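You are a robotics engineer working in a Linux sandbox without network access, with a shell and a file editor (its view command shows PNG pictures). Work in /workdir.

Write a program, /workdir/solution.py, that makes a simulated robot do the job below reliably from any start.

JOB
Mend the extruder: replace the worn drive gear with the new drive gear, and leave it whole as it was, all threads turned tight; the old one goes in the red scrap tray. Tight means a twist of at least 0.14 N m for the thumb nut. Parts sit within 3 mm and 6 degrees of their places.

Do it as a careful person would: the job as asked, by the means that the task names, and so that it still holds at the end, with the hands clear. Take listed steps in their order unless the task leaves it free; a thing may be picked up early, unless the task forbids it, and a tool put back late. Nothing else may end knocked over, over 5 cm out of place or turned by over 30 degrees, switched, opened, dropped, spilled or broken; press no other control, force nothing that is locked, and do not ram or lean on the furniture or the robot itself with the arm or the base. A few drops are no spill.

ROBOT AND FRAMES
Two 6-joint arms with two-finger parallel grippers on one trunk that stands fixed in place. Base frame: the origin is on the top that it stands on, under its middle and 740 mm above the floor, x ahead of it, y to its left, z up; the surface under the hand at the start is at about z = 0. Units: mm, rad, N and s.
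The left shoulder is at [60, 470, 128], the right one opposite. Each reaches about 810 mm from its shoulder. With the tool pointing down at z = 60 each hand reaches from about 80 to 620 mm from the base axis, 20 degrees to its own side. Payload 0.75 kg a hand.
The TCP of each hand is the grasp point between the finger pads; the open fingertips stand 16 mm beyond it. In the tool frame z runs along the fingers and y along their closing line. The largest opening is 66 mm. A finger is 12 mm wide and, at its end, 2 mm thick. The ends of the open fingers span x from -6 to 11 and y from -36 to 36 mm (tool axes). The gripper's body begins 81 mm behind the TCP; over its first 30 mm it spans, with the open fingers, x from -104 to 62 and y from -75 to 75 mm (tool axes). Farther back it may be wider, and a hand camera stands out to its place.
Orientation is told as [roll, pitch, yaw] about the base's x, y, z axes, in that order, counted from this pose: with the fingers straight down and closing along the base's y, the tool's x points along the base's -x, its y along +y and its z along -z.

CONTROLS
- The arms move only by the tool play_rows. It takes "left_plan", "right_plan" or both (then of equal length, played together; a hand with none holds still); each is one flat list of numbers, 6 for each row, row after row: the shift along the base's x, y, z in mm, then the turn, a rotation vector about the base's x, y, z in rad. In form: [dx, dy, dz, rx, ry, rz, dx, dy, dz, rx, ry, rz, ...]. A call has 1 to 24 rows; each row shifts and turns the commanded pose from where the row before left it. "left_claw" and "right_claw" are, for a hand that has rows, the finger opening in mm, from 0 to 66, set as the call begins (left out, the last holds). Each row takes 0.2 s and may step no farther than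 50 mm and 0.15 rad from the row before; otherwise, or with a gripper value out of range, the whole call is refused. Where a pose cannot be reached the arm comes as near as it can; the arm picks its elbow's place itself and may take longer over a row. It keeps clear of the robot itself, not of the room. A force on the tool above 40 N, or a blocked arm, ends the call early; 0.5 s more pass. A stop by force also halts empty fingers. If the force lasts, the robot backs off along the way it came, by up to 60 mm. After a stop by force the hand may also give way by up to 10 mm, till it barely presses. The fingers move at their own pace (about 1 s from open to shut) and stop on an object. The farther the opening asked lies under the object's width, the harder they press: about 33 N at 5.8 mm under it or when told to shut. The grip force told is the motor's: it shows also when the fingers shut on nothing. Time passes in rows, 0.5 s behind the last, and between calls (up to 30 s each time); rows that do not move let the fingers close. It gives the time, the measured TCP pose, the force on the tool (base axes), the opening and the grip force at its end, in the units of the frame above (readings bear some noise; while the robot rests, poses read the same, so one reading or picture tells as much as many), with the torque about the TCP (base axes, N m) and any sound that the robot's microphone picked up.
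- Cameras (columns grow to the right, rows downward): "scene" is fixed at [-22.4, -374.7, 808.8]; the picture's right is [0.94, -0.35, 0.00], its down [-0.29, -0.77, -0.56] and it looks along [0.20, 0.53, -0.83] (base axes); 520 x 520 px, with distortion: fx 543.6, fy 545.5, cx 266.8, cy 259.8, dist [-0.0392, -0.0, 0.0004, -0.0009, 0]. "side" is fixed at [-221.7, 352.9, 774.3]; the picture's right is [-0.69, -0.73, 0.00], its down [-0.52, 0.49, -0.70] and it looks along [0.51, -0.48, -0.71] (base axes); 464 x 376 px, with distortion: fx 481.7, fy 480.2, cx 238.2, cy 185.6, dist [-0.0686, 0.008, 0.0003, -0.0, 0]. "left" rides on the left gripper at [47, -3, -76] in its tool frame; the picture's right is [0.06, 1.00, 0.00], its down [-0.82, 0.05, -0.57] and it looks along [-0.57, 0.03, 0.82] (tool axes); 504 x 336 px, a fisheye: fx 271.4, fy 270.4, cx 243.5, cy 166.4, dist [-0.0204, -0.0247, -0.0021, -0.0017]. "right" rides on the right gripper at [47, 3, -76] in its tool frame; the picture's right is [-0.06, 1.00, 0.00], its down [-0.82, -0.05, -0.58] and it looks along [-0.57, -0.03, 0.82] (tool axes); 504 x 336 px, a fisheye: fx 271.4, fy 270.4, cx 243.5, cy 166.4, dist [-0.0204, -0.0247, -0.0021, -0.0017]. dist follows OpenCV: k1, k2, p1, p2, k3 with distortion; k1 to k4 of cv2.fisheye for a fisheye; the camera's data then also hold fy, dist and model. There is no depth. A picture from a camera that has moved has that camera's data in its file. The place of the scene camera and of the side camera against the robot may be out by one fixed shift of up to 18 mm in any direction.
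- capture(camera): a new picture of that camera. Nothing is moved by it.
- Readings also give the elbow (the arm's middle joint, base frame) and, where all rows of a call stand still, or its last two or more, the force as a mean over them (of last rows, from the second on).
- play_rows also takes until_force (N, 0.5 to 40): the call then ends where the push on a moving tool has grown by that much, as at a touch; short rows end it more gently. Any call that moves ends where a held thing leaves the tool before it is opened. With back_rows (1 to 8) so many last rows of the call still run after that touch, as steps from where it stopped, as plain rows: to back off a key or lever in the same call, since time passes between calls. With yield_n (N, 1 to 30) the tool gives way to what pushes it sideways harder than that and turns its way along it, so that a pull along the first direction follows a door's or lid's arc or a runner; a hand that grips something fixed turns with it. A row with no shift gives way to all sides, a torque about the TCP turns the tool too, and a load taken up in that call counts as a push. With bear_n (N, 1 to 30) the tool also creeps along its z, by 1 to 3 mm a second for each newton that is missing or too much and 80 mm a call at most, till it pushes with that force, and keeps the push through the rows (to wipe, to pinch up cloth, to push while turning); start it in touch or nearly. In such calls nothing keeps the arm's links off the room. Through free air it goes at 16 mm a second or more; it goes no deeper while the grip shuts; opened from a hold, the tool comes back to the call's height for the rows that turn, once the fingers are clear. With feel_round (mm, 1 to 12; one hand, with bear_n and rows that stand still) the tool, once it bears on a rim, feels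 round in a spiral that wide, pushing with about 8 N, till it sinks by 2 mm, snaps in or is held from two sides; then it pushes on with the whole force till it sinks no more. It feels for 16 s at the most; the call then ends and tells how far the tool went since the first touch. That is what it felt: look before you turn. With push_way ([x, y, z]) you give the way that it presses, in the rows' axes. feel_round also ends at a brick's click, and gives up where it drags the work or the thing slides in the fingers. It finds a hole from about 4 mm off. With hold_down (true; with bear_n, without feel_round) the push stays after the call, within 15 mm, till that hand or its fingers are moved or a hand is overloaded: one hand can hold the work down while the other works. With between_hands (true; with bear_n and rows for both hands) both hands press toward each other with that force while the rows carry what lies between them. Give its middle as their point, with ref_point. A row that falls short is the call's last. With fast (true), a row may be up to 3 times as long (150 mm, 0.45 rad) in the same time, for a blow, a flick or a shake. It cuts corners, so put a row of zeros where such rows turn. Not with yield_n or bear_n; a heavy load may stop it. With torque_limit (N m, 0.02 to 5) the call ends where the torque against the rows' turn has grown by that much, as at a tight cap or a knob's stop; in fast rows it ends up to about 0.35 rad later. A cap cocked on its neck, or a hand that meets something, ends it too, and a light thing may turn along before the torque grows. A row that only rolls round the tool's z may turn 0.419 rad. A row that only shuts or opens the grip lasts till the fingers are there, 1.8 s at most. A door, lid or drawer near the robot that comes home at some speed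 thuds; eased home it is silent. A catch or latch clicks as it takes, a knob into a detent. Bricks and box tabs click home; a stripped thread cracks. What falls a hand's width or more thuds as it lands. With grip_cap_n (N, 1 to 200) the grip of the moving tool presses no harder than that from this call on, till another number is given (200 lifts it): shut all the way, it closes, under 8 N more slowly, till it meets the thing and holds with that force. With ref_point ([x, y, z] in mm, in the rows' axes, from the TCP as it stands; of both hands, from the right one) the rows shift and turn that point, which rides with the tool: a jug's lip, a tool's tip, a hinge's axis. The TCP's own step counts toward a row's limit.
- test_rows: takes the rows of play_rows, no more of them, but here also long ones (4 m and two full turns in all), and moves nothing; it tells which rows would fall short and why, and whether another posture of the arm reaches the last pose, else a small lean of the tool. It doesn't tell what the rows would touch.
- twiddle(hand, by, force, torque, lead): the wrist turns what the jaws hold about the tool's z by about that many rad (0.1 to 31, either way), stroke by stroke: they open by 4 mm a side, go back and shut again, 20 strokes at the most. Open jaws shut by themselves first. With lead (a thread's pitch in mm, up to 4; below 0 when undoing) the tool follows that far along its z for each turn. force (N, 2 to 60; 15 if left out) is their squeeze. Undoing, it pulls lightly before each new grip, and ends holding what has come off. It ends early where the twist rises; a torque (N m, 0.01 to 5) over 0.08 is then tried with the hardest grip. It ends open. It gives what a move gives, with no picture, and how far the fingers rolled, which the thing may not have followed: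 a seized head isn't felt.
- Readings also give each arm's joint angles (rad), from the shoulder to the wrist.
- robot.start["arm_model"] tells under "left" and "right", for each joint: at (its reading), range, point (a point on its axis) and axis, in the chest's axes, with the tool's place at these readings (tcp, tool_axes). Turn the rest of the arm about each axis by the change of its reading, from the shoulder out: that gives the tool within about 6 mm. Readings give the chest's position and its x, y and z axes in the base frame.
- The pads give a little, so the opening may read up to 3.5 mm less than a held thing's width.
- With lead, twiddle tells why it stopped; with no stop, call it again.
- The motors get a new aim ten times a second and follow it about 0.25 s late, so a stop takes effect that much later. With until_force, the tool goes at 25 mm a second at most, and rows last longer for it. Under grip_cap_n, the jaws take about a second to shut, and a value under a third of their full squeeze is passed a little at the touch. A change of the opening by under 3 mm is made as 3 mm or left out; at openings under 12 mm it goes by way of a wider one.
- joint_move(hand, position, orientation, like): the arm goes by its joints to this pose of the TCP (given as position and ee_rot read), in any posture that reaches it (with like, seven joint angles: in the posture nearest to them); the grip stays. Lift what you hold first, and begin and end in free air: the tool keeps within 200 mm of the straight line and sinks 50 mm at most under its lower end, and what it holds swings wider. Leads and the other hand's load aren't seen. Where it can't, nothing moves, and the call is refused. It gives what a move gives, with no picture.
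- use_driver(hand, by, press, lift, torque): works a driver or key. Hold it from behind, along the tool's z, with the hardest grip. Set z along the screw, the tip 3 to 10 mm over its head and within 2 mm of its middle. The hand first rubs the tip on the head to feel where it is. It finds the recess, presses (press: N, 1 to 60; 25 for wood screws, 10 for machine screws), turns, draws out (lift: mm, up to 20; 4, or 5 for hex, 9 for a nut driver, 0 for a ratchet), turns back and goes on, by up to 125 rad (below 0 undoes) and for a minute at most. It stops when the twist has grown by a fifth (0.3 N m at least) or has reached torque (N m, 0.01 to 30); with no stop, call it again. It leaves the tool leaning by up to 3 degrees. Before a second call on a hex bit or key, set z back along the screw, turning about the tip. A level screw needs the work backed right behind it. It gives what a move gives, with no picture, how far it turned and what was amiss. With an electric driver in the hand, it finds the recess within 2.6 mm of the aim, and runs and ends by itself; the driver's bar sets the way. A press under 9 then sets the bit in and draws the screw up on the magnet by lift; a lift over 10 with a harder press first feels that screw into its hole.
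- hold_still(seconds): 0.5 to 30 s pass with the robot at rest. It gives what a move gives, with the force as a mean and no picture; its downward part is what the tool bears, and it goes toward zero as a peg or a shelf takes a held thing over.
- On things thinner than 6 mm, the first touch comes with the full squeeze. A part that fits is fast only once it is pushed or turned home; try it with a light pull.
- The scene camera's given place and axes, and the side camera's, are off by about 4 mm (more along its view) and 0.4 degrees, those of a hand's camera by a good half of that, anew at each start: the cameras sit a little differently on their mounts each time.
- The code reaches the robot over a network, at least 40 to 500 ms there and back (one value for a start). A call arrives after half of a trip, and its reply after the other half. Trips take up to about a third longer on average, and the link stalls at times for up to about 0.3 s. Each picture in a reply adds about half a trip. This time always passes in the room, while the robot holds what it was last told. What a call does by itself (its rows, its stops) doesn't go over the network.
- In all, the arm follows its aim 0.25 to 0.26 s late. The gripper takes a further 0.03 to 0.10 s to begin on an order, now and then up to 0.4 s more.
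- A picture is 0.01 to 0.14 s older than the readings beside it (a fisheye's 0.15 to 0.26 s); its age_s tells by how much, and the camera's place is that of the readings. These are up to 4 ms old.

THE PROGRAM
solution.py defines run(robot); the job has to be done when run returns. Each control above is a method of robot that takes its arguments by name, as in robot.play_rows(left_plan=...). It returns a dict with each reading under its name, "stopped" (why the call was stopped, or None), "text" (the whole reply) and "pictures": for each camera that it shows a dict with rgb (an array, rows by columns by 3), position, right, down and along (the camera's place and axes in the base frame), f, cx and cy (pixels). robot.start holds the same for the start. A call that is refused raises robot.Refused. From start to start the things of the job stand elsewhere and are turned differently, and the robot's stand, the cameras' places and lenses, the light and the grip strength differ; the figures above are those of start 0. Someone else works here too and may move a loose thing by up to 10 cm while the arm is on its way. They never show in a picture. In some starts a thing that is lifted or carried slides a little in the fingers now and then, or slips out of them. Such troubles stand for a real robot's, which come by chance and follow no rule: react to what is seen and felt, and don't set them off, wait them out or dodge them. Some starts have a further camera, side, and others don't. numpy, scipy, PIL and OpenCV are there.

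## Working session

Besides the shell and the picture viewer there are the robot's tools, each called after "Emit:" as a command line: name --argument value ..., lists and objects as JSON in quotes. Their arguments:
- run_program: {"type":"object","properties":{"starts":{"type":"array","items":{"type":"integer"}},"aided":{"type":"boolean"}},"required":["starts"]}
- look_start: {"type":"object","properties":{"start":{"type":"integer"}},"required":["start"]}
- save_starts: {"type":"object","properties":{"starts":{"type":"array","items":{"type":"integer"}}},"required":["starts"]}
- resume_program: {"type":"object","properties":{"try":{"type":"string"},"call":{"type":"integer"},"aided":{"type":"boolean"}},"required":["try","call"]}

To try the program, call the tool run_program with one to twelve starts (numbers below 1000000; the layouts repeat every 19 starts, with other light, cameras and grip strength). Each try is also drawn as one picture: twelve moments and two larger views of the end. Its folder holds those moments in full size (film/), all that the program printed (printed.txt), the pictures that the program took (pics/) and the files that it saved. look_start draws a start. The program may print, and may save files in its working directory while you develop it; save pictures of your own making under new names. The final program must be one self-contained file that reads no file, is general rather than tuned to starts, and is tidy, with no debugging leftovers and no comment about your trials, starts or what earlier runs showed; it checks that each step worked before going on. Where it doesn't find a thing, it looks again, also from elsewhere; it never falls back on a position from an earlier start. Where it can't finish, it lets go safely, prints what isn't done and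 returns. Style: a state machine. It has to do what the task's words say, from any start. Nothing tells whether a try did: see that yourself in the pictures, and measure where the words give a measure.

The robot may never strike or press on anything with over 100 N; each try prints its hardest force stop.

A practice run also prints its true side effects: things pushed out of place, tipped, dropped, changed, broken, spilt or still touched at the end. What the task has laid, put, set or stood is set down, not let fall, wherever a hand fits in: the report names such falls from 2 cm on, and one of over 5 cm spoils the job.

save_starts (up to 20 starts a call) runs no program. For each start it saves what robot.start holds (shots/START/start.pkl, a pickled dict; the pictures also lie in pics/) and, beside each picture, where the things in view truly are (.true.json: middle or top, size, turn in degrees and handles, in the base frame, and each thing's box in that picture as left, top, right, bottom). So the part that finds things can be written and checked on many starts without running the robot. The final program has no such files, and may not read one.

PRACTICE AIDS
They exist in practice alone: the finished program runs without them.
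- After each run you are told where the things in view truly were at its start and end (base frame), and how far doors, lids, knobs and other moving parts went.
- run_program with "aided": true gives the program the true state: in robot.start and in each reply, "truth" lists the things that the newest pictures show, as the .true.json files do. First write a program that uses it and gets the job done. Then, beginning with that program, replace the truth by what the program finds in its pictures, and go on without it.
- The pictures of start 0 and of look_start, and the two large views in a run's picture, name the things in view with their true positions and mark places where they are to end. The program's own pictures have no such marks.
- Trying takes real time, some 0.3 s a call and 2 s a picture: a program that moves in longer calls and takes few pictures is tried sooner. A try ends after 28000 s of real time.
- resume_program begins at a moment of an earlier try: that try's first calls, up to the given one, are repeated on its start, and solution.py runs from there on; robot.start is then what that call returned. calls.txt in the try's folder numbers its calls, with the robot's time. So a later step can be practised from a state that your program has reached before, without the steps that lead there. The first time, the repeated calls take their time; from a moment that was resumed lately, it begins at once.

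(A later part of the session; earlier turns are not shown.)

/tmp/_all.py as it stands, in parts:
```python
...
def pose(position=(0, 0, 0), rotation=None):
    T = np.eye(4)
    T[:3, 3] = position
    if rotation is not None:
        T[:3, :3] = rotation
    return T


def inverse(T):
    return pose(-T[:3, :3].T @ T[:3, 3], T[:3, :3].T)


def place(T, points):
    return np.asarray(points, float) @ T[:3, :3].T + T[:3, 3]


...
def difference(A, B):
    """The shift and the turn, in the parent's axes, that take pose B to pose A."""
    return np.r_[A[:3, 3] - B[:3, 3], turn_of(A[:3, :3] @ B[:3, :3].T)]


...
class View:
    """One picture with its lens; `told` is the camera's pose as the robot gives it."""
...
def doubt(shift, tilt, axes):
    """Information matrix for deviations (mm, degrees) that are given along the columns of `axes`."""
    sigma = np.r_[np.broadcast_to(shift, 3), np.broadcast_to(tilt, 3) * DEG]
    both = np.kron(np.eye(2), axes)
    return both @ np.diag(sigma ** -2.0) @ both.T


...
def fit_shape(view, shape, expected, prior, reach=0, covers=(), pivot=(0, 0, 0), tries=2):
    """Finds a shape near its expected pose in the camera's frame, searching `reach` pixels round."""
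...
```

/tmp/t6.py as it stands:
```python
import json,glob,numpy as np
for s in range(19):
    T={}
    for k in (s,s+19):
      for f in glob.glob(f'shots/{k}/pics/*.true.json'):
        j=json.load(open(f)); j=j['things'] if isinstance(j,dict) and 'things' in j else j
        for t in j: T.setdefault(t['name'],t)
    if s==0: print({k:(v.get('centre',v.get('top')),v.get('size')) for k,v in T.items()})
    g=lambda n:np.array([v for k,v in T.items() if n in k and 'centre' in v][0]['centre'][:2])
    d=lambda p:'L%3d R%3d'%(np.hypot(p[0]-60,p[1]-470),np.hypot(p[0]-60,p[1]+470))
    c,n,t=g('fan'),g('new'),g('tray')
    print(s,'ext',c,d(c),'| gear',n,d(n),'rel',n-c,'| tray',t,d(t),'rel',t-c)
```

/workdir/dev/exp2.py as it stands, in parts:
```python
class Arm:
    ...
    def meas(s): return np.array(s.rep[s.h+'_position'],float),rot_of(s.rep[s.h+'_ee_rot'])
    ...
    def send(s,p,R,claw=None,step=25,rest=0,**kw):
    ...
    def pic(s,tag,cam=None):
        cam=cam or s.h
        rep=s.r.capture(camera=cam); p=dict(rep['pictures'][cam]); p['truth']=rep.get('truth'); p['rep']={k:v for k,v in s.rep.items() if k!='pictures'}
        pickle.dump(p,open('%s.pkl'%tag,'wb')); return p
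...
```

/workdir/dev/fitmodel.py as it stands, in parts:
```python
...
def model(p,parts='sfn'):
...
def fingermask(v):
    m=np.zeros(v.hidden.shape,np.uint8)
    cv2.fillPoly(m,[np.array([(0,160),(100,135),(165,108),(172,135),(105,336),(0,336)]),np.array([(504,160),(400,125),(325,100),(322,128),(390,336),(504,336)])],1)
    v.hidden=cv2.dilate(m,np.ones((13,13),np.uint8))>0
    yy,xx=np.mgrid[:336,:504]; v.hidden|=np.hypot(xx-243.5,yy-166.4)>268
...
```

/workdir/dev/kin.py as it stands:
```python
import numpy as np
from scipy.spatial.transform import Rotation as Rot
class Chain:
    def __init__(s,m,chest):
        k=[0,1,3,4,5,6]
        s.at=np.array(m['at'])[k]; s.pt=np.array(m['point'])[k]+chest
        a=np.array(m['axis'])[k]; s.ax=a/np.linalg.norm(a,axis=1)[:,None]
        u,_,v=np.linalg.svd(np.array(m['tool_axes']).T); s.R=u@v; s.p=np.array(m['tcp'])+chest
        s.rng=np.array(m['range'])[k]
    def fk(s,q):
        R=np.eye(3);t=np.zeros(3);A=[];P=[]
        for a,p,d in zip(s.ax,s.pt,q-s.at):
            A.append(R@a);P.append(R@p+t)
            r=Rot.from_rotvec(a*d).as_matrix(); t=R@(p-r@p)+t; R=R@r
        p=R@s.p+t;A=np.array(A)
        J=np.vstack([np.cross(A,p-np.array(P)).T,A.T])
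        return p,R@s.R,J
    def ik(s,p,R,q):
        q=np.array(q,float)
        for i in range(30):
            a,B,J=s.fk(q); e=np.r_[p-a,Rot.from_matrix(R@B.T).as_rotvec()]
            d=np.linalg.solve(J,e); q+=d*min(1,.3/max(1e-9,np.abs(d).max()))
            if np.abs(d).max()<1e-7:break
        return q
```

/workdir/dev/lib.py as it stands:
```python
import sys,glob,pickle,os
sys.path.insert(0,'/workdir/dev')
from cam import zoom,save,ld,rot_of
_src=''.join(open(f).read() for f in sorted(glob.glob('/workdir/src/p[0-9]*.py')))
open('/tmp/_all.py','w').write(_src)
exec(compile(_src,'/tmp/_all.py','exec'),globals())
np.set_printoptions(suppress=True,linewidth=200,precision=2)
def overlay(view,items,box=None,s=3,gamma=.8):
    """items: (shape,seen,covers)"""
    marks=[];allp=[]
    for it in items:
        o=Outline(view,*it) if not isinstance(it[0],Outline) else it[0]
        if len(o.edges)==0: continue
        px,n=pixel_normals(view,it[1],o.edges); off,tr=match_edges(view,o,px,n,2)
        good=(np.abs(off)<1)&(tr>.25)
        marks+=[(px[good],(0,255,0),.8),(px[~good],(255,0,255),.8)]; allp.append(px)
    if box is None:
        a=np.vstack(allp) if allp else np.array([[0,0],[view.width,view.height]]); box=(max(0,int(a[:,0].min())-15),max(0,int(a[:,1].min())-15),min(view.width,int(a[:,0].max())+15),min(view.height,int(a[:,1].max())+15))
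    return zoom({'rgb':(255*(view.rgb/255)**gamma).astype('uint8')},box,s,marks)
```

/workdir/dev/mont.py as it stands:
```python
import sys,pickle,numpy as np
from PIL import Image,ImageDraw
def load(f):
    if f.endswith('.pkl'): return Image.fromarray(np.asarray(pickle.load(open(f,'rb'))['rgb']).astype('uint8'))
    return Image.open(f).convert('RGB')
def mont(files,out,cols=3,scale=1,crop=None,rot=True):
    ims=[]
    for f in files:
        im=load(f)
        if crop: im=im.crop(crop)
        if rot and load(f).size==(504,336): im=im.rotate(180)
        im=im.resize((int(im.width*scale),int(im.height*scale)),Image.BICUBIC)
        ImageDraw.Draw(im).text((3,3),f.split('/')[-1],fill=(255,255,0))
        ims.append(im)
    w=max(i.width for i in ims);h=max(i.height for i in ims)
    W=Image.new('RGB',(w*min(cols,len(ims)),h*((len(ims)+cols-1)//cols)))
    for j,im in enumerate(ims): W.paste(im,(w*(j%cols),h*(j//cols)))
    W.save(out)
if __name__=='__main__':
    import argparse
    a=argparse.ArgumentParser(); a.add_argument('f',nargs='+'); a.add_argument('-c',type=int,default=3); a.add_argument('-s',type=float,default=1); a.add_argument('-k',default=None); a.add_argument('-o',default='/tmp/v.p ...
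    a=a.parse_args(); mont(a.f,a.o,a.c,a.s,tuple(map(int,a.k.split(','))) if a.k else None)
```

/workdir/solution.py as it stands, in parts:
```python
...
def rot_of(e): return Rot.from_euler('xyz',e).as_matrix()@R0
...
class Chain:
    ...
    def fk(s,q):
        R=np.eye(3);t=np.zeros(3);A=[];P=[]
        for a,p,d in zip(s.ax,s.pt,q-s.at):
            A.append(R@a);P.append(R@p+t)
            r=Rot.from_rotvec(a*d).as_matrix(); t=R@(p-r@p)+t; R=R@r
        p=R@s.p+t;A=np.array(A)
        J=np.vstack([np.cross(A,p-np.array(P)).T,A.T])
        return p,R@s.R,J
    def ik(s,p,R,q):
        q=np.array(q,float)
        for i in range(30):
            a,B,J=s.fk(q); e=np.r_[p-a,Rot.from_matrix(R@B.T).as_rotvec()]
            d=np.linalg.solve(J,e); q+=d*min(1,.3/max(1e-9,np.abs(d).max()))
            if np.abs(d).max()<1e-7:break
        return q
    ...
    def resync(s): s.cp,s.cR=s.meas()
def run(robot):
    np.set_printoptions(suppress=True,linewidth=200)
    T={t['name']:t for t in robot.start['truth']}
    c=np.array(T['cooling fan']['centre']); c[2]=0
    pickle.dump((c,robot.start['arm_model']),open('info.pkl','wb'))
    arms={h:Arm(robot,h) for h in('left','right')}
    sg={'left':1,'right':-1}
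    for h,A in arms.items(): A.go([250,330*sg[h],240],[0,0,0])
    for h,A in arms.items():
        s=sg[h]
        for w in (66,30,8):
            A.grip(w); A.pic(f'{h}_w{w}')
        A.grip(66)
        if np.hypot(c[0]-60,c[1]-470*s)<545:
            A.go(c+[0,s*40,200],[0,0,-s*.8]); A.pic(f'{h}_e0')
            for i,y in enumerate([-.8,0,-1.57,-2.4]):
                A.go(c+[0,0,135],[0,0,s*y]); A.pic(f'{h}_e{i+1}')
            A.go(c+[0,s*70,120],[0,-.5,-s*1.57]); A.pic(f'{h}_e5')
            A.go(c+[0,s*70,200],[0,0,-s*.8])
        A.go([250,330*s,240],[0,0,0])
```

```bash
cd /workdir; sed -i "s/c,n,t=g('fan')/c,n,t=g('fan' if 'cooling fan' in T else 'heat')/; s/\[v for k,v in T.items() if n in k and 'centre' in v\]\[0\]/([v for k,v in T.items() if n in k and 'centre' in v]+[{'centre':[0,0]}])[0]/" /tmp/t6.py; python3 /tmp/t6.py | tail -n +2
```

```text
0 ext [155. -20.] L499 R459 | gear [245. 106.] L408 R604 rel [ 90. 126.] | tray [246. -87.] L587 R425 rel [ 91. -67.]
1 ext [255.  30.] L481 R536 | gear [339.  45.] L508 R585 rel [84. 15.] | tray [134. -49.] L524 R427 rel [-121.  -79.]
2 ext [255. -20.] L527 R490 | gear [  98. -105.] L576 R366 rel [-157.  -85.] | tray [368. -98.] L646 R482 rel [113. -78.]
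3 ext [155.  80.] L401 R558 | gear [304.  50.] L485 R574 rel [149. -30.] | tray [0 0] L473 R473 rel [-155.  -80.]
4 ext [205.  80.] L416 R568 | gear [307. 186.] L376 R700 rel [102. 106.] | tray [236. -62.] L560 R444 rel [  31. -142.]
5 ext [205.  30.] L463 R520 | gear [279. 162.] L377 R668 rel [ 74. 132.] | tray [ 284. -148.] L657 R392 rel [  79. -178.]
6 ext [205.  30.] L463 R520 | gear [103. 137.] L335 R608 rel [-102.  107.] | tray [ 185. -152.] L634 R341 rel [ -20. -182.]
7 ext [255.  80.] L436 R583 | gear [92. 84.] L387 R554 rel [-163.    4.] | tray [158. -23.] L502 R457 rel [ -97. -103.]
8 ext [155.  30.] L450 R508 | gear [86.  7.] L463 R477 rel [-69. -23.] | tray [ 199. -203.] L687 R301 rel [  44. -233.]
9 ext [255. -70.] L574 R445 | gear [323. -27.] L562 R515 rel [68. 43.] | tray [ 136. -236.] L710 R246 rel [-119. -166.]
10 ext [255.  80.] L436 R583 | gear [230. 148.] L364 R640 rel [-25.  68.] | tray [ 161. -100.] L578 R383 rel [ -94. -180.]
11 ext [255. -20.] L527 R490 | gear [170.  69.] L415 R550 rel [-85.  89.] | tray [360.  13.] L546 R568 rel [105.  33.]
12 ext [205. -20.] L511 R472 | gear [122. -79.] L552 R395 rel [-83. -59.] | tray [ 100. -168.] L639 R304 rel [-105. -148.]
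13 ext [155. -20.] L499 R459 | gear [ 199. -121.] L607 R375 rel [  44. -101.] | tray [ 135. -243.] L716 R239 rel [ -20. -223.]
14 ext [255.  80.] L436 R583 | gear [124. 147.] L329 R620 rel [-131.   67.] | tray [ 316. -153.] L673 R407 rel [  61. -233.]
15 ext [255.  30.] L481 R536 | gear [344. 153.] L425 R684 rel [ 89. 123.] | tray [ 342. -106.] L641 R460 rel [  87. -136.]
16 ext [255. -20.] L527 R490 | gear [325. 180.] L392 R701 rel [ 70. 200.] | tray [ 235. -164.] L657 R352 rel [ -20. -144.]
17 ext [255.  80.] L436 R583 | gear [152.  47.] L432 R525 rel [-103.  -33.] | tray [213. -47.] L539 R449 rel [ -42. -127.]
18 ext [155.  80.] L401 R558 | gear [230.  28.] L473 R526 rel [ 75. -52.] | tray [ 141. -121.] L596 R358 rel [ -14. -201.]
```

```bash
cd /workdir; python3 - <<'E'
s=open('dev/exp2.py').read()
head=s[:s.index('def run(')] if 'def run(' in s else s
body='''
def run(robot):
    np.set_printoptions(suppress=True,linewidth=200,precision=1)
    T={t['name']:t for t in robot.start['truth']}
    c=np.array(T['cooling fan']['centre']); c[2]=0
    pickle.dump((c,robot.start['arm_model']),open('info.pkl','wb'))
    h='right' if c[1]<0 else 'left'; s=1 if h=='left' else -1; o='left' if s<0 else 'right'
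    A=Arm(robot,h); B=Arm(robot,o); L=[]; f=open('log.txt','w')
    B.send(np.array([250,-330*s,240.]),B.cR)
    def log(tag):
        q=A.q(); qc=A.ch.ik(A.cp,A.cR,q); L.append((tag,A.cp.copy(),A.cR.copy(),{k:v for k,v in A.rep.items() if k not in('pictures','truth')},q,qc))
        print(tag.ljust(10),'t %.1f'%A.rep['t'],'lag',(qc-q)*1e3,'d',A.meas()[0]-A.cp,'F',A.rep[h+'_contact_force'],A.rep['stopped'],file=f)
    def P(p,e): A.send(np.array(p,float),rot_of(e))
    def jm(p,e):
        A.rep=robot.joint_move(hand=h,position=[float(x) for x in p],orientation=[float(x) for x in e],like=A.rep[h+'_joint angles']); A.cp=np.array(p,float); A.cR=rot_of(e)
    A.send(A.cp,A.cR); log('zero')
    def tour(tag):
        for y in (0,-1.57,-3.0,-1.57,0,1.57,0):
            P(c+[0,0,180],[0,0,s*y]); P(c+[10,s*20,140],[0,0,s*y]); log(tag+' %.1f'%y)
    tour('a')
    jm(c+[0,0,180],[0,0,0]); log('jm'); print(A.rep['text'],file=f)
    tour('b')
    # repeatability
    qs=A.ch.ik(c+[0,0,130],rot_of([0,0,0]),A.q())
    def qpath(path):
        rows=[];p,R=A.cp,A.cR
        for q in path:
            a,Bm,_=A.ch.fk(q); rows+=list(a-p)+list(Rot.from_matrix(Bm@R.T).as_rotvec()); p,R=a,Bm
        A.rep=robot.play_rows(**{h+'_plan':[float(x) for x in rows]}); A.cp,A.cR=p,R
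    a,Bm,_=A.ch.fk(qs); A.send(a,Bm)
    back=np.array([25,-35,-30,30,30,45])*1e-3
    for name,prof in (('fast',[.5,1,1,.5,0]),('slow',[.5,1,1,.7,.45,.3,.2,.12,.06,.03,0,0])):
        for i in range(4):
            qpath([qs+back*k for k in prof]); log(name); A.pic(f'{name}{i}')
    for i in range(4):
        A.rep=robot.hold_still(seconds=1.5); log('hold'); A.pic(f'hold{i}')
    for i in range(8):
        qs=qs-back/np.abs(back)*.001; qpath([qs]); log('creep'); A.pic(f'creep{i}')
    # contact
    p=np.array([200,s*280,60.]); P(p+[0,0,100],[0,0,0]); P(p,[0,0,0]); log('above')
    A.send(p-[0,0,60],A.cR,step=5,until_force=4); log('touch'); print(A.rep['text'],file=f)
    A.send(A.cp,A.cR); log('zero'); A.send(A.cp+[0,0,100],A.cR); A.send(A.cp-[0,0,40],A.cR); log('above')
    jm(p+[0,0,40],[0,0,0]); P(p,[0,0,0]); log('above jm')
    A.send(A.cp,A.cR,rest=10,bear_n=5); log('bear'); print(A.rep['text'],file=f)
    A.send(A.cp,A.cR); log('zero'); A.send(A.cp+[0,0,100],A.cR); A.send(A.cp-[0,0,40],A.cR); log('above')
    pickle.dump(L,open('log.pkl','wb')); f.close()
'''
open('solution.py','w').write(head+body)
E
grep -n "^def \|^class " solution.py
```

```text
1:class Arm:
44:def run(robot):
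```

Emit:
run_program --starts '[0,6]' --aided true

```text
start 0: the program crashed; ended at 0 s after 0 calls; force stops 0; side effects: none; picture: runs/007_start0/film.png
truly, at the start (base frame, mm): new drive gear middle [245.0, 106.0, 9.0], turned -60.0 degrees; heat sink middle [155.0, -20.0, 58.0], turned -90.0 degrees; spacer middle [175.0, -40.0, 69.0], turned -90.0 degrees; spacer middle [135.0, 0.0, 69.0], turned -90.0 degrees; cooling fan middle [155.0, -20.0, 80.0], turned -90.0 degrees; thumb nut middle [175.0, -40.0, 93.0], turned -90.0 degrees; thumb nut middle [135.0, 0.0, 93.0], turned -90.0 degrees; red scrap tray top [246.0, -87.0, 4.0], turned -38.0 degrees; extruder leaflet middle [452.0, 64.0, 133.0], turned -84.0 degrees; scrap tray middle [246.0, -87.0, 14.0], turned -38.0 degrees; oil can middle [550.0, -320.0, 93.0], turned -70.0 degrees
truly, at the end (base frame, mm): new drive gear middle [245.0, 106.0, 9.0], turned -60.0 degrees; heat sink middle [155.0, -20.0, 58.0], turned -90.0 degrees; spacer middle [175.0, -40.0, 69.0], turned -90.0 degrees; spacer middle [135.0, 0.0, 69.0], turned -90.0 degrees; cooling fan middle [155.0, -20.0, 80.0], turned -90.0 degrees; thumb nut middle [175.0, -40.0, 93.0], turned -90.0 degrees; thumb nut middle [135.0, 0.0, 93.0], turned -90.0 degrees; red scrap tray top [246.0, -87.0, 4.0], turned -38.0 degrees; extruder leaflet middle [452.0, 64.0, 133.0], turned -84.0 degrees; scrap tray middle [246.0, -87.0, 14.0], turned -38.0 degrees; oil can middle [550.0, -320.0, 93.0], turned -70.0 degrees
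Traceback (most recent call last):
  File "solution.py", line 45, in run
    np.set_printoptions(suppress=True,linewidth=200,precision=1)
    ^^
NameError: name 'np' is not defined

start 6: the program crashed; ended at 0 s after 0 calls; force stops 0; side effects: none; picture: runs/007_start6/film.png
truly, at the start (base frame, mm): new drive gear middle [103.0, 137.0, 9.0], turned 8.0 degrees; heat sink middle [205.0, 30.0, 58.0], turned -90.0 degrees; spacer middle [225.0, 10.0, 69.0], turned -90.0 degrees; spacer middle [185.0, 50.0, 69.0], turned -90.0 degrees; cooling fan middle [205.0, 30.0, 80.0], turned -90.0 degrees; thumb nut middle [225.0, 10.0, 93.0], turned -90.0 degrees; thumb nut middle [185.0, 50.0, 93.0], turned -90.0 degrees; red scrap tray top [185.0, -152.0, 4.0], turned 38.0 degrees; extruder leaflet middle [483.0, 133.0, 133.0], turned -91.0 degrees; scrap tray middle [185.0, -152.0, 14.0], turned 38.0 degrees; oil can middle [600.0, -270.0, 93.0], turned -70.0 degrees
truly, at the end (base frame, mm): new drive gear middle [103.0, 137.0, 9.0], turned 8.0 degrees; heat sink middle [205.0, 30.0, 58.0], turned -90.0 degrees; spacer middle [225.0, 10.0, 69.0], turned -90.0 degrees; spacer middle [185.0, 50.0, 69.0], turned -90.0 degrees; cooling fan middle [205.0, 30.0, 80.0], turned -90.0 degrees; thumb nut middle [225.0, 10.0, 93.0], turned -90.0 degrees; thumb nut middle [185.0, 50.0, 93.0], turned -90.0 degrees; red scrap tray top [185.0, -152.0, 4.0], turned 38.0 degrees; extruder leaflet middle [483.0, 133.0, 133.0], turned -91.0 degrees; scrap tray middle [185.0, -152.0, 14.0], turned 38.0 degrees; oil can middle [600.0, -270.0, 93.0], turned -70.0 degrees
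Traceback (most recent call last):
  File "solution.py", line 45, in run
    np.set_printoptions(suppress=True,linewidth=200,precision=1)
    ^^
NameError: name 'np' is not defined
```

```bash
cd /workdir; cat dev/exp_base.py dev/kin.py solution.py > /tmp/s.py; mv /tmp/s.py solution.py; python3 -c "import solution"; grep -n "^def \|^class " solution.py
```

```text
4:def rot_of(e): return Rot.from_euler('xyz',e).as_matrix()@R0
5:class Ex:
32:class Chain:
54:class Arm:
97:def run(robot):
```

Emit:
run_program --starts '[0,6]' --aided true

```text
start 0: the program ran to its end; ended at 140 s after 84 calls; force stops 0; side effects: none; picture: runs/008_start0/film.png
truly, at the start (base frame, mm): new drive gear middle [245.0, 106.0, 9.0], turned -60.0 degrees; heat sink middle [155.0, -20.0, 58.0], turned -90.0 degrees; spacer middle [175.0, -40.0, 69.0], turned -90.0 degrees; spacer middle [135.0, 0.0, 69.0], turned -90.0 degrees; cooling fan middle [155.0, -20.0, 80.0], turned -90.0 degrees; thumb nut middle [175.0, -40.0, 93.0], turned -90.0 degrees; thumb nut middle [135.0, 0.0, 93.0], turned -90.0 degrees; red scrap tray top [246.0, -87.0, 4.0], turned -38.0 degrees; extruder leaflet middle [452.0, 64.0, 133.0], turned -84.0 degrees; scrap tray middle [246.0, -87.0, 14.0], turned -38.0 degrees; oil can middle [550.0, -320.0, 93.0], turned -70.0 degrees
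truly, at the end (base frame, mm): new drive gear middle [245.0, 106.0, 9.0], turned -60.0 degrees; heat sink middle [155.0, -20.0, 58.0], turned -90.0 degrees; spacer middle [175.0, -40.0, 69.0], turned -90.0 degrees; spacer middle [135.0, 0.0, 69.0], turned -90.0 degrees; cooling fan middle [155.0, -20.0, 80.0], turned -90.0 degrees; thumb nut middle [175.0, -40.0, 93.0], turned -90.0 degrees; thumb nut middle [135.0, 0.0, 93.0], turned -90.0 degrees; red scrap tray top [246.0, -87.0, 4.0], turned -38.0 degrees; scrap tray middle [246.0, -87.0, 14.0], turned -38.0 degrees; oil can middle [550.0, -320.0, 93.0], turned -70.0 degrees; extruder leaflet middle [452.0, 64.0, 133.0], turned -84.0 degrees

start 6: the program ran to its end; ended at 115 s after 84 calls; force stops 0; side effects: none; picture: runs/008_start6/film.png
truly, at the start (base frame, mm): new drive gear middle [103.0, 137.0, 9.0], turned 8.0 degrees; heat sink middle [205.0, 30.0, 58.0], turned -90.0 degrees; spacer middle [225.0, 10.0, 69.0], turned -90.0 degrees; spacer middle [185.0, 50.0, 69.0], turned -90.0 degrees; cooling fan middle [205.0, 30.0, 80.0], turned -90.0 degrees; thumb nut middle [225.0, 10.0, 93.0], turned -90.0 degrees; thumb nut middle [185.0, 50.0, 93.0], turned -90.0 degrees; red scrap tray top [185.0, -152.0, 4.0], turned 38.0 degrees; extruder leaflet middle [483.0, 133.0, 133.0], turned -91.0 degrees; scrap tray middle [185.0, -152.0, 14.0], turned 38.0 degrees; oil can middle [600.0, -270.0, 93.0], turned -70.0 degrees
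truly, at the end (base frame, mm): new drive gear middle [103.0, 137.0, 9.0], turned 8.0 degrees; heat sink middle [205.0, 30.0, 58.0], turned -90.0 degrees; spacer middle [225.0, 10.0, 69.0], turned -90.0 degrees; spacer middle [185.0, 50.0, 69.0], turned -90.0 degrees; cooling fan middle [205.0, 30.0, 80.0], turned -90.0 degrees; thumb nut middle [225.0, 10.0, 93.0], turned -90.0 degrees; thumb nut middle [185.0, 50.0, 93.0], turned -90.0 degrees; red scrap tray top [185.0, -152.0, 4.0], turned 38.0 degrees; scrap tray middle [185.0, -152.0, 14.0], turned 38.0 degrees; extruder leaflet middle [483.0, 133.0, 133.0], turned -91.0 degrees; oil can middle [600.0, -270.0, 93.0], turned -70.0 degrees; spider abdomen middle [223.0, -744.0, 54.0], turned 0.0 degrees
```

```bash
cd /workdir; cut -c1-900 runs/008_start0/log.txt; grep "^[abjztf]" runs/008_start6/log.txt | cut -c1-140
```

```text
zero       t 3.6 lag [ 0.   0.1 -0.4  1.9  4.4  0.3] d [ 0.8  0.4 -0.1] F [1.6, 0.3, 0.4] None
a 0.0      t 7.5 lag [ -9.9 -10.    0.4   7.7  -5.1 -11.4] d [-3.  -0.1 -4.3] F [0.9, 3.9, 0.2] None
a -1.6     t 12.6 lag [  6.4 -14.7  12.6 -20.1 -21.5  10.8] d [-1.3 -0.6 -2.7] F [-0.4, 4.3, 0.6] None
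a -3.0     t 17.1 lag [  2.3 -36.4  40.6 -13.5 -59.8   7. ] d [-1.9 -0.8 -4. ] F [1.1, 4.0, -0.2] None
a -1.6     t 21.6 lag [  5.7 -14.4   5.5 -21.5 -13.   15.5] d [-1.9 -0.6 -4.7] F [0.2, 5.3, 0.2] None
a 0.0      t 26.5 lag [ -7.2 -10.4  -1.1  10.2  -0.5  -6.2] d [-1.2  0.  -4.9] F [0.7, 3.9, -0.3] None
a 1.6      t 31.4 lag [-10.5 -32.7  33.6  19.7 -44.6 -12.5] d [-0.7  0.2 -4.5] F [0.8, 4.3, 0.7] None
a 0.0      t 36.3 lag [ -3.  -15.    4.2   9.3  -5.5  -2.8] d [ 0.5  0.  -5.4] F [1.0, 4.0, -0.3] None
jm         t 37.7 lag [  4.2  -4.9 -22.6   2.5   6.6   6.1] d [ 1.7 -3.7 -9. ] F [-1.3, -5.0, -0.9] None
t: 37.7
left_position: [250.1, 329.9, 244.0]
left_ee_rot: [0.008, 0.014, -0.005]
left_contact_force: [0.3, -0.3, -0.7]
left_moment: [0.01, -0.01, 0.04]
left_opening: 65.9
left_finger_force: 0.1
left_joint angles: [0.634, -0.393, 0.0, 1.911, 0.002, 1.641, 0.628]
left_elbow: [12.0, 506.1, 428.4]
right_position: [156.7, -23.7, 171.0]
right_ee_rot: [-0.021, 0.002, 0.002]
right_contact_force: [-1.3, -5.0, -0.9]
right_moment: [0.05, -0.04, 0.03]
right_opening: 65.9
right_finger_force: 0.0
right_joint angles: [1.36, 0.36, 0.0, 1.269, -0.002, 1.534, 1.356]
right_elbow: [94.2, -312.0, 388.1]
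chest position: [0.1, -0.1, 128.2]
chest axes: [[1.0, 0.0, 0.0], [0.0, 1.0, 0.0], [0.0, 0.0, 1.0]]
b 0.0      t 40.0 lag [ -8.9 -30.7  -2.4   2.8  -0.1  -7.4] d [ -3.4   0.3 -14.3] F [0.6, 4.5, 0.9] None
b -1.6     t 44.9 lag [ -3.8 -27.4  -6.2   1.4  -2.1  -3.2] d [ -1.8  -1.5 -13.9] F [0.6, 4.6, 0.2] None
b -3.0     t 49.5 lag [ -6.4 -32.9   2.5   1.6  -7.6  -2.7] d [ -2.6  -0.1 -13.8] F [0.2, 4.9, 0.5] None
b -1.6     t 54.0 lag [ -3.  -34.8   2.7   0.1  -6.9  -4.2] d [ -1.4  -0.2 -14.6] F [0.8, 4.9, 0.7] None
b 0.0      t 59.0 lag [ -2.5 -35.8  11.8   1.   -9.7  -2.6] d [ -0.6   1.5 -12.4] F [1.6, 3.9, 0.0] None
b 1.6      t 63.9 lag [  0.7 -31.3   3.9   1.1  -6.3  -0.6] d [  0.5  -0.2 -12.7] F [0.5, 4.8, -0.2] None
b 0.0      t 68.8 lag [ -1.5 -29.6   0.5   1.4 -10.6  -3.6] d [ -0.8  -1.7 -12.9] F [1.4, 5.1, 0.7] None
fast       t 71.7 lag [-1.6 -2.9 -0.5 -0.5 -3.8 -3.5] d [-1.  -0.7 -1.5] F [-0.1, 0.8, 0.9] None
fast       t 74.0 lag [ 1.8 -1.  -4.2 -2.1 -4.4  2.2] d [-0.  -2.  -1.7] F [0.0, 0.7, 1.4] None
fast       t 76.4 lag [-2.6  0.4 -1.3 -3.5 -6.9 -3.9] d [-2.2 -1.3 -0.2] F [0.3, 0.9, 0.8] None
fast       t 78.8 lag [-1.9  0.9 -9.  -3.3 -0.8 -3.2] d [-2.  -2.1 -2.2] F [0.3, 0.3, 1.3] None
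slow       t 82.5 lag [-2.9 -3.1 -8.8  0.3 -9.4 -5. ] d [-2.1 -3.8 -4. ] F [0.3, -2.0, 0.2] None
slow       t 86.3 lag [-0.2 -4.5 -7.3  1.6 -5.2 -0.5] d [-0.4 -2.9 -4.2] F [-0.7, -2.1, 0.2] None
slow       t 90.0 lag [-2.7 -3.1 -2.9 -5.3 -3.2  3.3] d [-2.5 -0.9 -2.3] F [-0.2, 0.7, 0.5] None
slow       t 93.8 lag [-5.5  0.5 -7.6 -0.6 -0.2 -8.4] d [-3.  -1.4 -2. ] F [-0.3, -0.4, -0.1] None
hold       t 96.7 lag [ -4.8   0.5 -10.   -1.4   1.   -7.5] d [-2.9 -1.8 -2.7] F [-1.3, -0.1, 0.1] None
hold       t 99.5 lag [ -4.4  -0.3 -10.4  -1.    0.3  -7.2] d [-2.7 -2.1 -3.2] F [0.2, 0.6, 0.4] None
hold       t 102.3 lag [ -4.3  -1.6 -10.9  -0.6   0.1  -7.2] d [-2.6 -2.3 -3.9] F [-1.5, -0.6, 0.2] None
hold       t 105.2 lag [ -4.2  -2.6 -10.6  -0.1  -1.1  -7.1] d [-2.5 -2.5 -4.3] F [-0.5, -0.4, -0.2] None
creep      t 106.8 lag [-4.1 -1.6 -9.6 -2.5 -0.4 -5.7] d [-2.8 -2.  -3.5] F [-0.5, 0.3, 1.1] None
creep      t 108.3 lag [ -2.9  -1.5 -11.4  -3.4  -2.8  -2.5] d [-2.7 -3.  -4. ] F [0.1, -1.5, 0.3] None
creep      t 109.9 lag [-0.7 -2.4 -9.8 -3.9 -4.5 -0.5] d [-1.8 -3.1 -3.9] F [-0.9, -1.0, 0.3] None
creep      t 111.5 lag [ -1.7  -1.8 -10.1  -4.4  -1.5  -1.6] d [-2.2 -2.5 -3.8] F [-0.5, 0.7, 1.2] None
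creep      t 113.2 lag [-1.6 -2.8 -8.7 -3.6  0.4 -1.8] d [-1.8 -1.8 -3.8] F [-0.1, -0.7, 1.1] None
creep      t 114.8 lag [-3.2 -5.6 -7.3  0.9 -3.2 -2.6] d [-1.8 -2.2 -4.7] F [0.3, -0.4, 0.3] None
creep      t 116.3 lag [-3.9 -4.5 -7.1 -0.1 -3.4 -3.3] d [-2.3 -2.1 -4.1] F [-1.3, -0.6, 0.8] None
creep      t 117.9 lag [-4.9 -3.7 -6.8  0.1  0.8 -4.6] d [-2.5 -1.1 -3.7] F [0.9, 0.1, 1.1] None
above      t 123.1 lag [  2.6   6.5   1.1   5.6 -10.4   5.4] d [ 0.5 -1.9  1.8] F [0.7, -0.6, 1.2] None
touch      t 126.2 lag [  2.5  59.4  15.5   5.  -76.1   2.9] d [ 0.1 -2.  17.1] F [-0.1, 1.1, 1.6] stopped in row 11 (right hand): the force on the tool changed by as much as was asked; the commanded pose now lies on the row's line, as far along as the tool got
t: 126.2
left_position: [249.8, 330.7, 244.2]
left_ee_rot: [0.009, 0.014, -0.007]
left_contact_force: [-0.1, -0.2, -0.1]
left_moment: [-0.01, 0.0, 0.03]
left_opening: 65.9
left_finger_force: 0.0
left_joint angles: [0.632, -0.396, 0.0, 1.913, 0.002, 1.641, 0.625]
left_elbow: [10.9, 506.1, 428.1]
right_position: [200.1, -282.0, 17.1]
right_ee_rot: [-0.003, -0.002, 0.004]
right_contact_force: [-0.1, 1.1, 1.6]
right_moment: [0.1, -0.04, -0.05]
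right_opening: 65.9
right_finger_force: 0.1
right_joint angles: [0.932, -0.11, 0.0, 2.484, -0.003, 0.77, 0.93]
right_elbow: [76.0, -449.0, 433.0]
right joints allow a turn about the tool's z of: [2.094, -4.014]
chest position: [0.1, -0.1, 128.2]
chest axes: [[1.0, 0.0, 0.0], [0.0, 1.0, 0.0], [0.0, 0.0, 1.0]]
stopped in row 11 (right hand): the force on the tool changed by as much as was asked; the commanded pose now lies on the row's line, as far along as the tool got
zero       t 127.2 lag [  3.4  60.   15.3   2.7 -77.7   5.4] d [-0.2 -2.2 17.2] F [-0.5, 0.0, -0.5] None
above      t 130.2 lag [  4.2  44.2  43.8   3.8 -80.6   4.2] d [ 2.7  0.9 21.5] F [0.6, -0.3, 0.9] None
above jm   t 132.6 lag [ 0.9 -6.1 -1.5  1.9  3.8 -0.2] d [ 0.3 -0.5 -1.8] F [0.2, -0.3, 2.0] None
bear       t 135.6 lag [  1.2 -64.1 -36.2   2.   96.5  -0.1] d [  0.6  -0.2 -23.7] F [1.1, -0.7, 1.1] None
t: 135.6
left_position: [249.8, 330.7, 244.2]
left_ee_rot: [0.009, 0.014, -0.007]
left_contact_force: [-0.3, -0.2, 0.9]
left_mean force: [-0.04, 0.0, 0.06]
left_moment: [-0.01, -0.01, 0.02]
left_opening: 65.9
left_finger_force: 0.0
left_joint angles: [0.632, -0.396, 0.0, 1.913, 0.002, 1.641, 0.625]
left_elbow: [10.9, 506.1, 428.1]
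right_position: [200.6, -280.2, 36.3]
right_ee_rot: [-0.004, 0.001, 0.0]
right_contact_force: [1.1, -0.7, 1.1]
right_mean force: [0.52, 0.1, 1.28]
right_moment: [-0.01, -0.01, 0.04]
right_opening: 65.9
right_finger_force: 0.0
right_joint angles: [0.934, -0.159, 0.0, 2.449, 0.002, 0.855, 0.932]
right_elbow: [67.2, -461.0, 434.2]
right joints allow a turn about the tool's z of: [2.094, -4.014]
chest position: [0.1, -0.1, 128.2]
chest axes: [[1.0, 0.0, 0.0], [0.0, 1.0, 0.0], [0.0, 0.0, 1.0]]
zero       t 136.7 lag [  0.9 -64.2 -36.5   2.   96.9  -0.4] d [  0.5  -0.2 -23.8] F [0.8, -0.5, 1.3] None
above      t 139.6 lag [  0.1 -42.2 -45.6  -0.7  83.7   0.5] d [  0.6   1.  -22.5] F [1.1, -0.6, 0.1] None
zero       t 3.6 lag [-0.7 -0.7  1.6  2.6 -3.9 -0.1] d [-0.1  0.5  0.2] F [-0.7, 0.7, -0.8] None
a 0.0      t 7.1 lag [ -8.7  -9.5  -5.9   9.3   1.8 -10.5] d [-2.3  0.3 -6. ] F [1.4, -5.1, 0.5] None
a -1.6     t 11.4 lag [  3.3 -14.1   2.9 -16.4 -14.    7. ] d [-2.3  1.2 -5.4] F [2.0, -4.6, 0.8] None
a -3.0     t 15.5 lag [  0.9 -39.5  37.6 -11.2 -50.6   3.2] d [-1.8 -0.4 -6.5] F [2.0, -4.6, -0.1] None
a -1.6     t 19.5 lag [  6.2 -20.5   8.9 -17.7 -13.1   8.2] d [-0.7 -0.1 -6.5] F [1.4, -3.4, -0.3] None
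a 0.0      t 23.9 lag [ -9.7 -12.3  -3.8   9.1  -3.  -12.4] d [-2.9  0.5 -6.6] F [1.3, -3.4, 0.2] None
a 1.6      t 28.2 lag [-11.3 -32.3  33.4  22.  -47.4 -15.6] d [-0.9  0.4 -4.5] F [0.9, -4.6, 0.5] None
a 0.0      t 32.7 lag [-3.  -6.9 -6.3  6.6 -4.7 -6.2] d [-0.9  2.3 -4.9] F [0.8, -4.4, 0.3] None
jm         t 33.7 lag [  6.1  -8.4 -18.2  -3.1   1.3   6.4] d [ 1.1  3.7 -9.3] F [-0.6, 3.9, -1.0] None
t: 33.7
b 0.0      t 35.5 lag [ -4.3 -32.4   3.3  -2.   -6.7  -7.7] d [ -2.3  -0.5 -13.5] F [1.8, -3.7, -0.4] None
b -1.6     t 39.8 lag [ -5.3 -30.3   0.7  -1.3  -8.1  -6.3] d [ -2.9   0.3 -13.3] F [0.8, -4.2, -0.8] None
b -3.0     t 44.0 lag [ -3.4 -33.1   3.1  -1.6  -6.1  -2.9] d [ -1.8  -0.4 -13.9] F [1.7, -5.1, 0.1] None
b -1.6     t 48.0 lag [ -0.9 -32.2   1.1   0.3  -1.8  -2.2] d [ -0.3  -0.2 -14.1] F [0.7, -3.6, -0.1] None
b 0.0      t 52.3 lag [ -0.1 -28.5  -2.2   0.3  -2.1  -4. ] d [ -0.3   0.8 -13.4] F [2.0, -3.8, 0.3] None
b 1.6      t 56.7 lag [ -2.6 -31.8   6.6   0.1  -9.9  -3.8] d [ -1.1  -0.3 -12.3] F [0.9, -4.3, 0.2] None
b 0.0      t 61.1 lag [  0.7 -28.8   4.3  -2.5  -9.4  -1.7] d [ -0.4   0.5 -11.6] F [1.0, -3.8, 0.5] None
fast       t 63.5 lag [-1.1 -5.7  2.8 -1.4 -9.1 -2.9] d [-1.1  0.8 -1.8] F [-0.7, -0.9, 1.7] None
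fast       t 65.2 lag [-0.1 -1.7 -2.8 -5.5 -1.5 -2.1] d [-1.4  0.6 -1.6] F [0.1, -0.6, 1.5] None
fast       t 66.8 lag [ 1.9 -2.8  0.4 -6.5 -7.   0. ] d [-0.8  1.1 -1.2] F [0.4, -0.5, 1.7] None
fast       t 68.6 lag [ 1.2 -3.9  2.3 -6.5 -7.9 -2.7] d [-1.   0.7 -1.1] F [-0.9, -0.4, 0.6] None
above      t 101.3 lag [  2.8   2.    5.   -2.  -13.2   3.9] d [-0.1  0.7  1.7] F [-0.5, -0.4, 1.5] None
touch      t 104.1 lag [  2.9  48.9  23.1  -2.8 -76.    8.9] d [ 0.5 -0.2 16.2] F [0.2, 1.9, 3.8] stopped in row 11 (left hand): the force o
t: 104.1
zero       t 104.9 lag [  2.9  49.   23.1  -2.8 -76.    6.9] d [ 0.5 -0.2 16.2] F [0.8, 0.2, 0.9] None
above      t 107.3 lag [  2.2  33.3  43.8  -3.2 -76.7   8.8] d [ 1.5 -2.1 18.9] F [0.7, -0.4, 0.6] None
above jm   t 109.2 lag [ 3.3 -0.1  2.5 -2.4 -6.4  7.7] d [0.1 0.5 0.6] F [0.4, -0.2, 0.9] None
bear       t 111.9 lag [  2.5 -54.9 -35.7   1.   86.2  -0.1] d [  0.1   1.1 -21.4] F [0.4, -1.0, 0.6] None
t: 111.9
zero       t 112.7 lag [  2.5 -55.5 -36.    1.   87.1  -0.1] d [  0.1   1.1 -21.6] F [0.0, 0.5, 1.2] None
above      t 115.1 lag [  0.6 -32.1 -47.9  -0.1  75.   -1.3] d [ -0.5   0.9 -20.7] F [1.1, -1.0, 1.0] None
```

```bash
cd /workdir; cat > /tmp/t7.py <<'E'
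import sys; sys.path.insert(0,'/workdir/dev')
from fitmodel import *
P=ld('/tmp/P.pkl'); P['rz0']=26; S=model(P); MM=ld('/tmp/mounts.pkl')
for st,h in ((0,'right'),(6,'left')):
    d=f'runs/008_start{st}'; c,am=ld(d+'/info.pkl'); L=ld(d+'/log.pkl'); seen=None; T0=None
    print(np.array([l[4] for l in L[8:12]])*1e3)
    for n in [f'fast{i}' for i in range(4)]+[f'slow{i}' for i in range(4)]+[f'hold{i}' for i in range(4)]+[f'creep{i}' for i in range(8)]:
        p=ld(f'{d}/{n}.pkl'); v=View(p); fingermask(v)
        fit=fit_shape(v,S,inverse(v.told)@pose(c),doubt(10,4,np.eye(3)),reach=40,pivot=(0,0,70))
        true=pose(c)@inverse(fit.seen)@inverse(MM[f'start{st}{h}']); r=p['rep']; T=pose(r[h+'_position'],rot_of(r[h+'_ee_rot']))
        if T0 is None: T0=true; e0=difference(true,T)
        k=np.r_[1,1,1,[1/DEG]*3]
        print(n.ljust(7),'true',difference(true,T0)*k,'true-read',(difference(true,T)-e0)*k,'cam moved',v.told[:3,3]-place(T,MM[f'start{st}{h}'][:3,3]))
E
python3 /tmp/t7.py
```

```text
[[ 1358.39   359.88  1268.09    -1.68  1534.85  1355.66]
 [ 1340.03   339.76  1451.79    -1.95  1383.61  1337.58]
 [ 1335.21   336.62  1455.3     -1.53  1386.22  -236.14]
 [ 1337.94   341.71  1447.2     -2.39  1390.72 -1666.41]]
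fast0   true [0. 0. 0. 0. 0. 0.] true-read [0. 0. 0. 0. 0. 0.] cam moved [0.28 1.   1.01]
fast1   true [ 1.14 -1.1  -0.08  0.08  0.08 -0.07] true-read [ 0.14  0.2   0.12  0.19 -0.03 -0.19] cam moved [0.03 1.34 0.82]
fast2   true [-1.14 -0.61  1.65  0.08  0.16 -0.04] true-read [ 0.06 -0.01  0.35  0.08 -0.01 -0.04] cam moved [-0.15  1.1   1.27]
fast3   true [-0.94 -1.34 -0.36 -0.    0.22  0.03] true-read [0.06 0.06 0.34 0.06 0.05 0.03] cam moved [-0.35  1.22  1.07]
slow0   true [-0.9  -2.97 -2.2  -0.62  0.14 -0.04] true-read [ 0.2   0.13  0.3   0.19  0.03 -0.01] cam moved [-0.07  1.25  1.46]
slow1   true [ 0.52 -1.95 -2.44 -0.59 -0.09  0.01] true-read [-0.08  0.25  0.26 -0.01 -0.09 -0.08] cam moved [-0.02  1.54  1.34]
slow2   true [-1.53 -0.18 -0.71  0.02  0.26  0.32] true-read [-0.03  0.02  0.09  0.09 -0.03 -0.08] cam moved [0.12 1.45 1.07]
slow3   true [-2.13 -0.67 -0.37  0.09 -0.11 -0.23] true-read [-0.13  0.03  0.13  0.09 -0.11 -0.18] cam moved [0.07 1.25 1.11]
hold0   true [-1.89 -1.12 -1.07  0.03 -0.05 -0.2 ] true-read [ 0.01 -0.02  0.13  0.08 -0.11 -0.14] cam moved [-0.1   1.08  1.36]
hold1   true [-1.65 -1.4  -1.52 -0.09  0.06 -0.2 ] true-read [ 0.05  0.    0.18  0.07  0.01 -0.13] cam moved [-0.1   1.13  1.37]
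hold2   true [-1.61 -1.66 -2.03 -0.15 -0.1  -0.28] true-read [-0.01 -0.06  0.37  0.13 -0.15 -0.22] cam moved [-0.    1.08  1.67]
hold3   true [-1.3  -1.85 -2.45 -0.21  0.1  -0.19] true-read [ 0.2  -0.05  0.35  0.18  0.05 -0.12] cam moved [0.1  1.03 1.68]
creep0  true [-1.16 -1.65 -2.64 -0.15  0.08 -0.1 ] true-read [ 0.04 -0.15  0.16  0.14 -0.03 -0.09] cam moved [-0.07  1.12  1.13]
creep1  true [-0.2  -2.76 -3.67 -0.54  0.13  0.01] true-read [ 0.2  -0.06  0.33  0.04 -0.04 -0.08] cam moved [0.16 1.14 1.4 ]
creep2  true [ 1.08 -3.03 -4.2  -0.64  0.06 -0.04] true-read [-0.02 -0.03  0.5   0.05 -0.11 -0.13] cam moved [-0.14  1.09  1.61]
creep3  true [ 1.37 -2.42 -5.01 -0.52  0.1  -0.05] true-read [ 0.07  0.18  0.29  0.05 -0.01 -0.15] cam moved [0.13 1.54 1.24]
creep4  true [ 2.77 -2.5  -6.71 -0.69 -0.08  0.06] true-read [ 0.47 -0.4  -0.61 -0.17 -0.08 -0.03] cam moved [0.28 0.82 0.03]
creep5  true [ 3.03 -2.58 -7.24 -0.83 -0.28  0.05] true-read [ 0.03  0.12  0.46  0.09 -0.04 -0.14] cam moved [-0.01  0.99  1.65]
creep6  true [ 3.11 -2.73 -7.51 -0.83 -0.29  0.04] true-read [ 0.01  0.07  0.39  0.09 -0.06 -0.16] cam moved [-0.01  1.09  1.55]
creep7  true [ 3.4  -1.98 -7.7  -0.59 -0.23  0.12] true-read [-0.1   0.02  0.5   0.11  0.11 -0.09] cam moved [-0.06  1.09  1.63]
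[[ 1246.17   375.78  1244.52     3.75  1546.88  1245.14]
 [ 1221.41   358.18  1420.7      2.69  1398.8   1223.9 ]
 [ 1222.33   356.22  1423.1      0.9   1400.78  -347.39]
 [ 1220.52   359.18  1420.53     0.6   1397.89 -1780.56]]
fast0   true [0. 0. 0. 0. 0. 0.] true-read [0. 0. 0. 0. 0. 0.] cam moved [ 0.65 -0.59  3.23]
fast1   true [-0.37 -0.12  0.01 -0.33  0.03  0.04] true-read [-0.07  0.08 -0.19  0.06 -0.12 -0.01] cam moved [ 0.6  -0.66  3.02]
fast2   true [ 0.91  0.46  0.49 -0.12  0.11  0.23] true-read [ 0.61  0.16 -0.11  0.09 -0.14  0.17] cam moved [ 0.35 -0.74  3.13]
fast3   true [ 0.21  0.03  0.45 -0.2   0.2   0.18] true-read [ 0.11  0.13 -0.25  0.01 -0.05  0.  ] cam moved [ 0.54 -0.65  3.23]
slow0   true [ 0.07  0.51 -1.16 -0.02 -0.04  0.09] true-read [ 1.27  0.41 -0.96  0.1  -0.05  0.09] cam moved [ 0.65 -0.94  3.02]
slow1   true [ 0.7   0.16 -1.01 -0.07 -0.01 -0.04] true-read [ 1.2   0.46 -0.81  0.04 -0.14  0.08] cam moved [ 0.61 -0.63  2.73]
slow2   true [ 0.03 -0.33 -1.15 -0.2   0.1   0.13] true-read [ 1.03  0.57 -0.95  0.12 -0.16  0.07] cam moved [ 0.35 -0.69  3.23]
slow3   true [ 0.92  0.06 -2.07 -0.18  0.1   0.13] true-read [ 1.02  0.56 -0.97  0.04 -0.15  0.02] cam moved [ 0.35 -0.39  3.33]
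hold0   true [ 1.01  0.34 -2.47 -0.15  0.06  0.16] true-read [ 1.01  0.64 -0.97  0.06 -0.19  0.04] cam moved [ 0.45 -0.49  3.33]
hold1   true [ 1.17  0.54 -2.79 -0.09  0.11  0.16] true-read [ 0.97  0.54 -0.99  0.01 -0.13  0.05] cam moved [ 0.45 -0.55  3.24]
hold2   true [ 1.29  0.69 -3.09 -0.    0.13  0.24] true-read [ 0.99  0.49 -0.99  0.1  -0.1   0.13] cam moved [ 0.45 -0.65  3.14]
hold3   true [ 1.4   0.81 -3.39  0.07  0.13  0.27] true-read [ 1.1   0.51 -0.89  0.11 -0.1   0.21] cam moved [ 0.55 -0.72  3.24]
creep0  true [ 1.62  0.71 -3.55 -0.02  0.14  0.16] true-read [ 1.12  0.51 -0.95  0.08 -0.09  0.1 ] cam moved [ 0.55 -0.79  3.24]
creep1  true [ 1.95  0.27 -3.84 -0.12  0.16  0.12] true-read [ 0.95  0.07  0.46 -0.19 -0.07  0.12] cam moved [ 0.45 -0.82  2.65]
creep2  true [ 2.05  1.4  -5.85  0.4   0.18  0.17] true-read [ 1.05  0.5  -0.95 -0.02 -0.    0.17] cam moved [ 0.45 -0.98  2.97]
creep3  true [ 3.29  1.63 -5.94  0.46 -0.3  -0.01] true-read [ 0.79  0.53 -0.84  0.14 -0.08 -0.01] cam moved [ 0.47 -0.75  3.29]
creep4  true [ 3.71  1.14 -6.14  0.33 -0.32 -0.  ] true-read [ 0.91  0.54 -0.84  0.07 -0.11  0.  ] cam moved [ 0.37 -0.93  3.28]
creep5  true [ 3.85  1.63 -7.65  0.36 -0.32  0.05] true-read [ 0.75  0.33 -0.45  0.1  -0.11  0.06] cam moved [ 0.37 -0.73  3.28]
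creep6  true [ 4.62  1.76 -8.19  0.33 -0.36  0.02] true-read [ 0.62  0.16 -0.89  0.07 -0.16 -0.03] cam moved [ 0.56 -0.78  2.98]
creep7  true [ 5.19  2.   -8.57  0.32 -0.29  0.12] true-read [ 1.09  0.3  -0.97  0.06 -0.09  0.06] cam moved [ 0.56 -0.78  3.08]
```

```bash
cd /workdir; df -h . | tail -1; ls runs/008_start0/pics | head -8; du -sh runs/008_start0 runs; head -5 runs/008_start0/calls.txt | cut -c1-250; python3 - <<'E'
import pickle
s=pickle.load(open('shots/0/start.pkl','rb')); print([k for k in s]); print({k:v for k,v in s['pictures']['left'].items() if k!='rgb'})
L=pickle.load(open('runs/008_start0/log.pkl','rb')); print([k for k in L[-3][3]])
E
python3 dev/mont.py shots/{0,8,10,14}/pics/000_scene.png -c 4 -s .9
```

```text
/dev/vda        252G  1.8G   80G   3% /
000_left.json
000_left.png
000_right.json
000_right.png
000_scene.json
000_scene.png
000_side.json
000_side.png
19M	runs/008_start0
258M	runs
1 2.5 s play_rows
2 3.6 s play_rows
3 6.2 s play_rows
4 7.5 s play_rows
5 11.3 s play_rows
['stopped', 'text', 't', 'left_position', 'left_ee_rot', 'left_contact_force', 'left_moment', 'left_opening', 'left_finger_force', 'left_joint angles', 'left_elbow', 'right_position', 'right_ee_rot', 'right_contact_force', 'right_moment', 'right_opening', 'right_finger_force', 'right_joint angles', 'right_elbow', 'chest position', 'chest axes', 'pictures', 'arm_model']
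{'position': array([285. , 119.2, 326.4]), 'right': array([-0.0545,  0.9983,  0.0197]), 'down': array([0.8249, 0.0339, 0.5642]), 'along': array([ 0.5626,  0.047 , -0.8254]), 'f': 271.4, 'cx': 243.5, 'cy': 166.4, 'fy': 270.4, 'dist': array([-0.0204, -0.0247, -0.0021, -0.0017]), 'model': 'fisheye', 'age_s': 0.203}
['stopped', 'text', 't', 'left_position', 'left_ee_rot', 'left_contact_force', 'left_mean force', 'left_moment', 'left_opening', 'left_finger_force', 'left_joint angles', 'left_elbow', 'right_position', 'right_ee_rot', 'right_contact_force', 'right_mean force', 'right_moment', 'right_opening', 'right_finger_force', 'right_joint angles', 'right_elbow', "right joints allow a turn about the tool's z of", 'chest position', 'chest axes']
```

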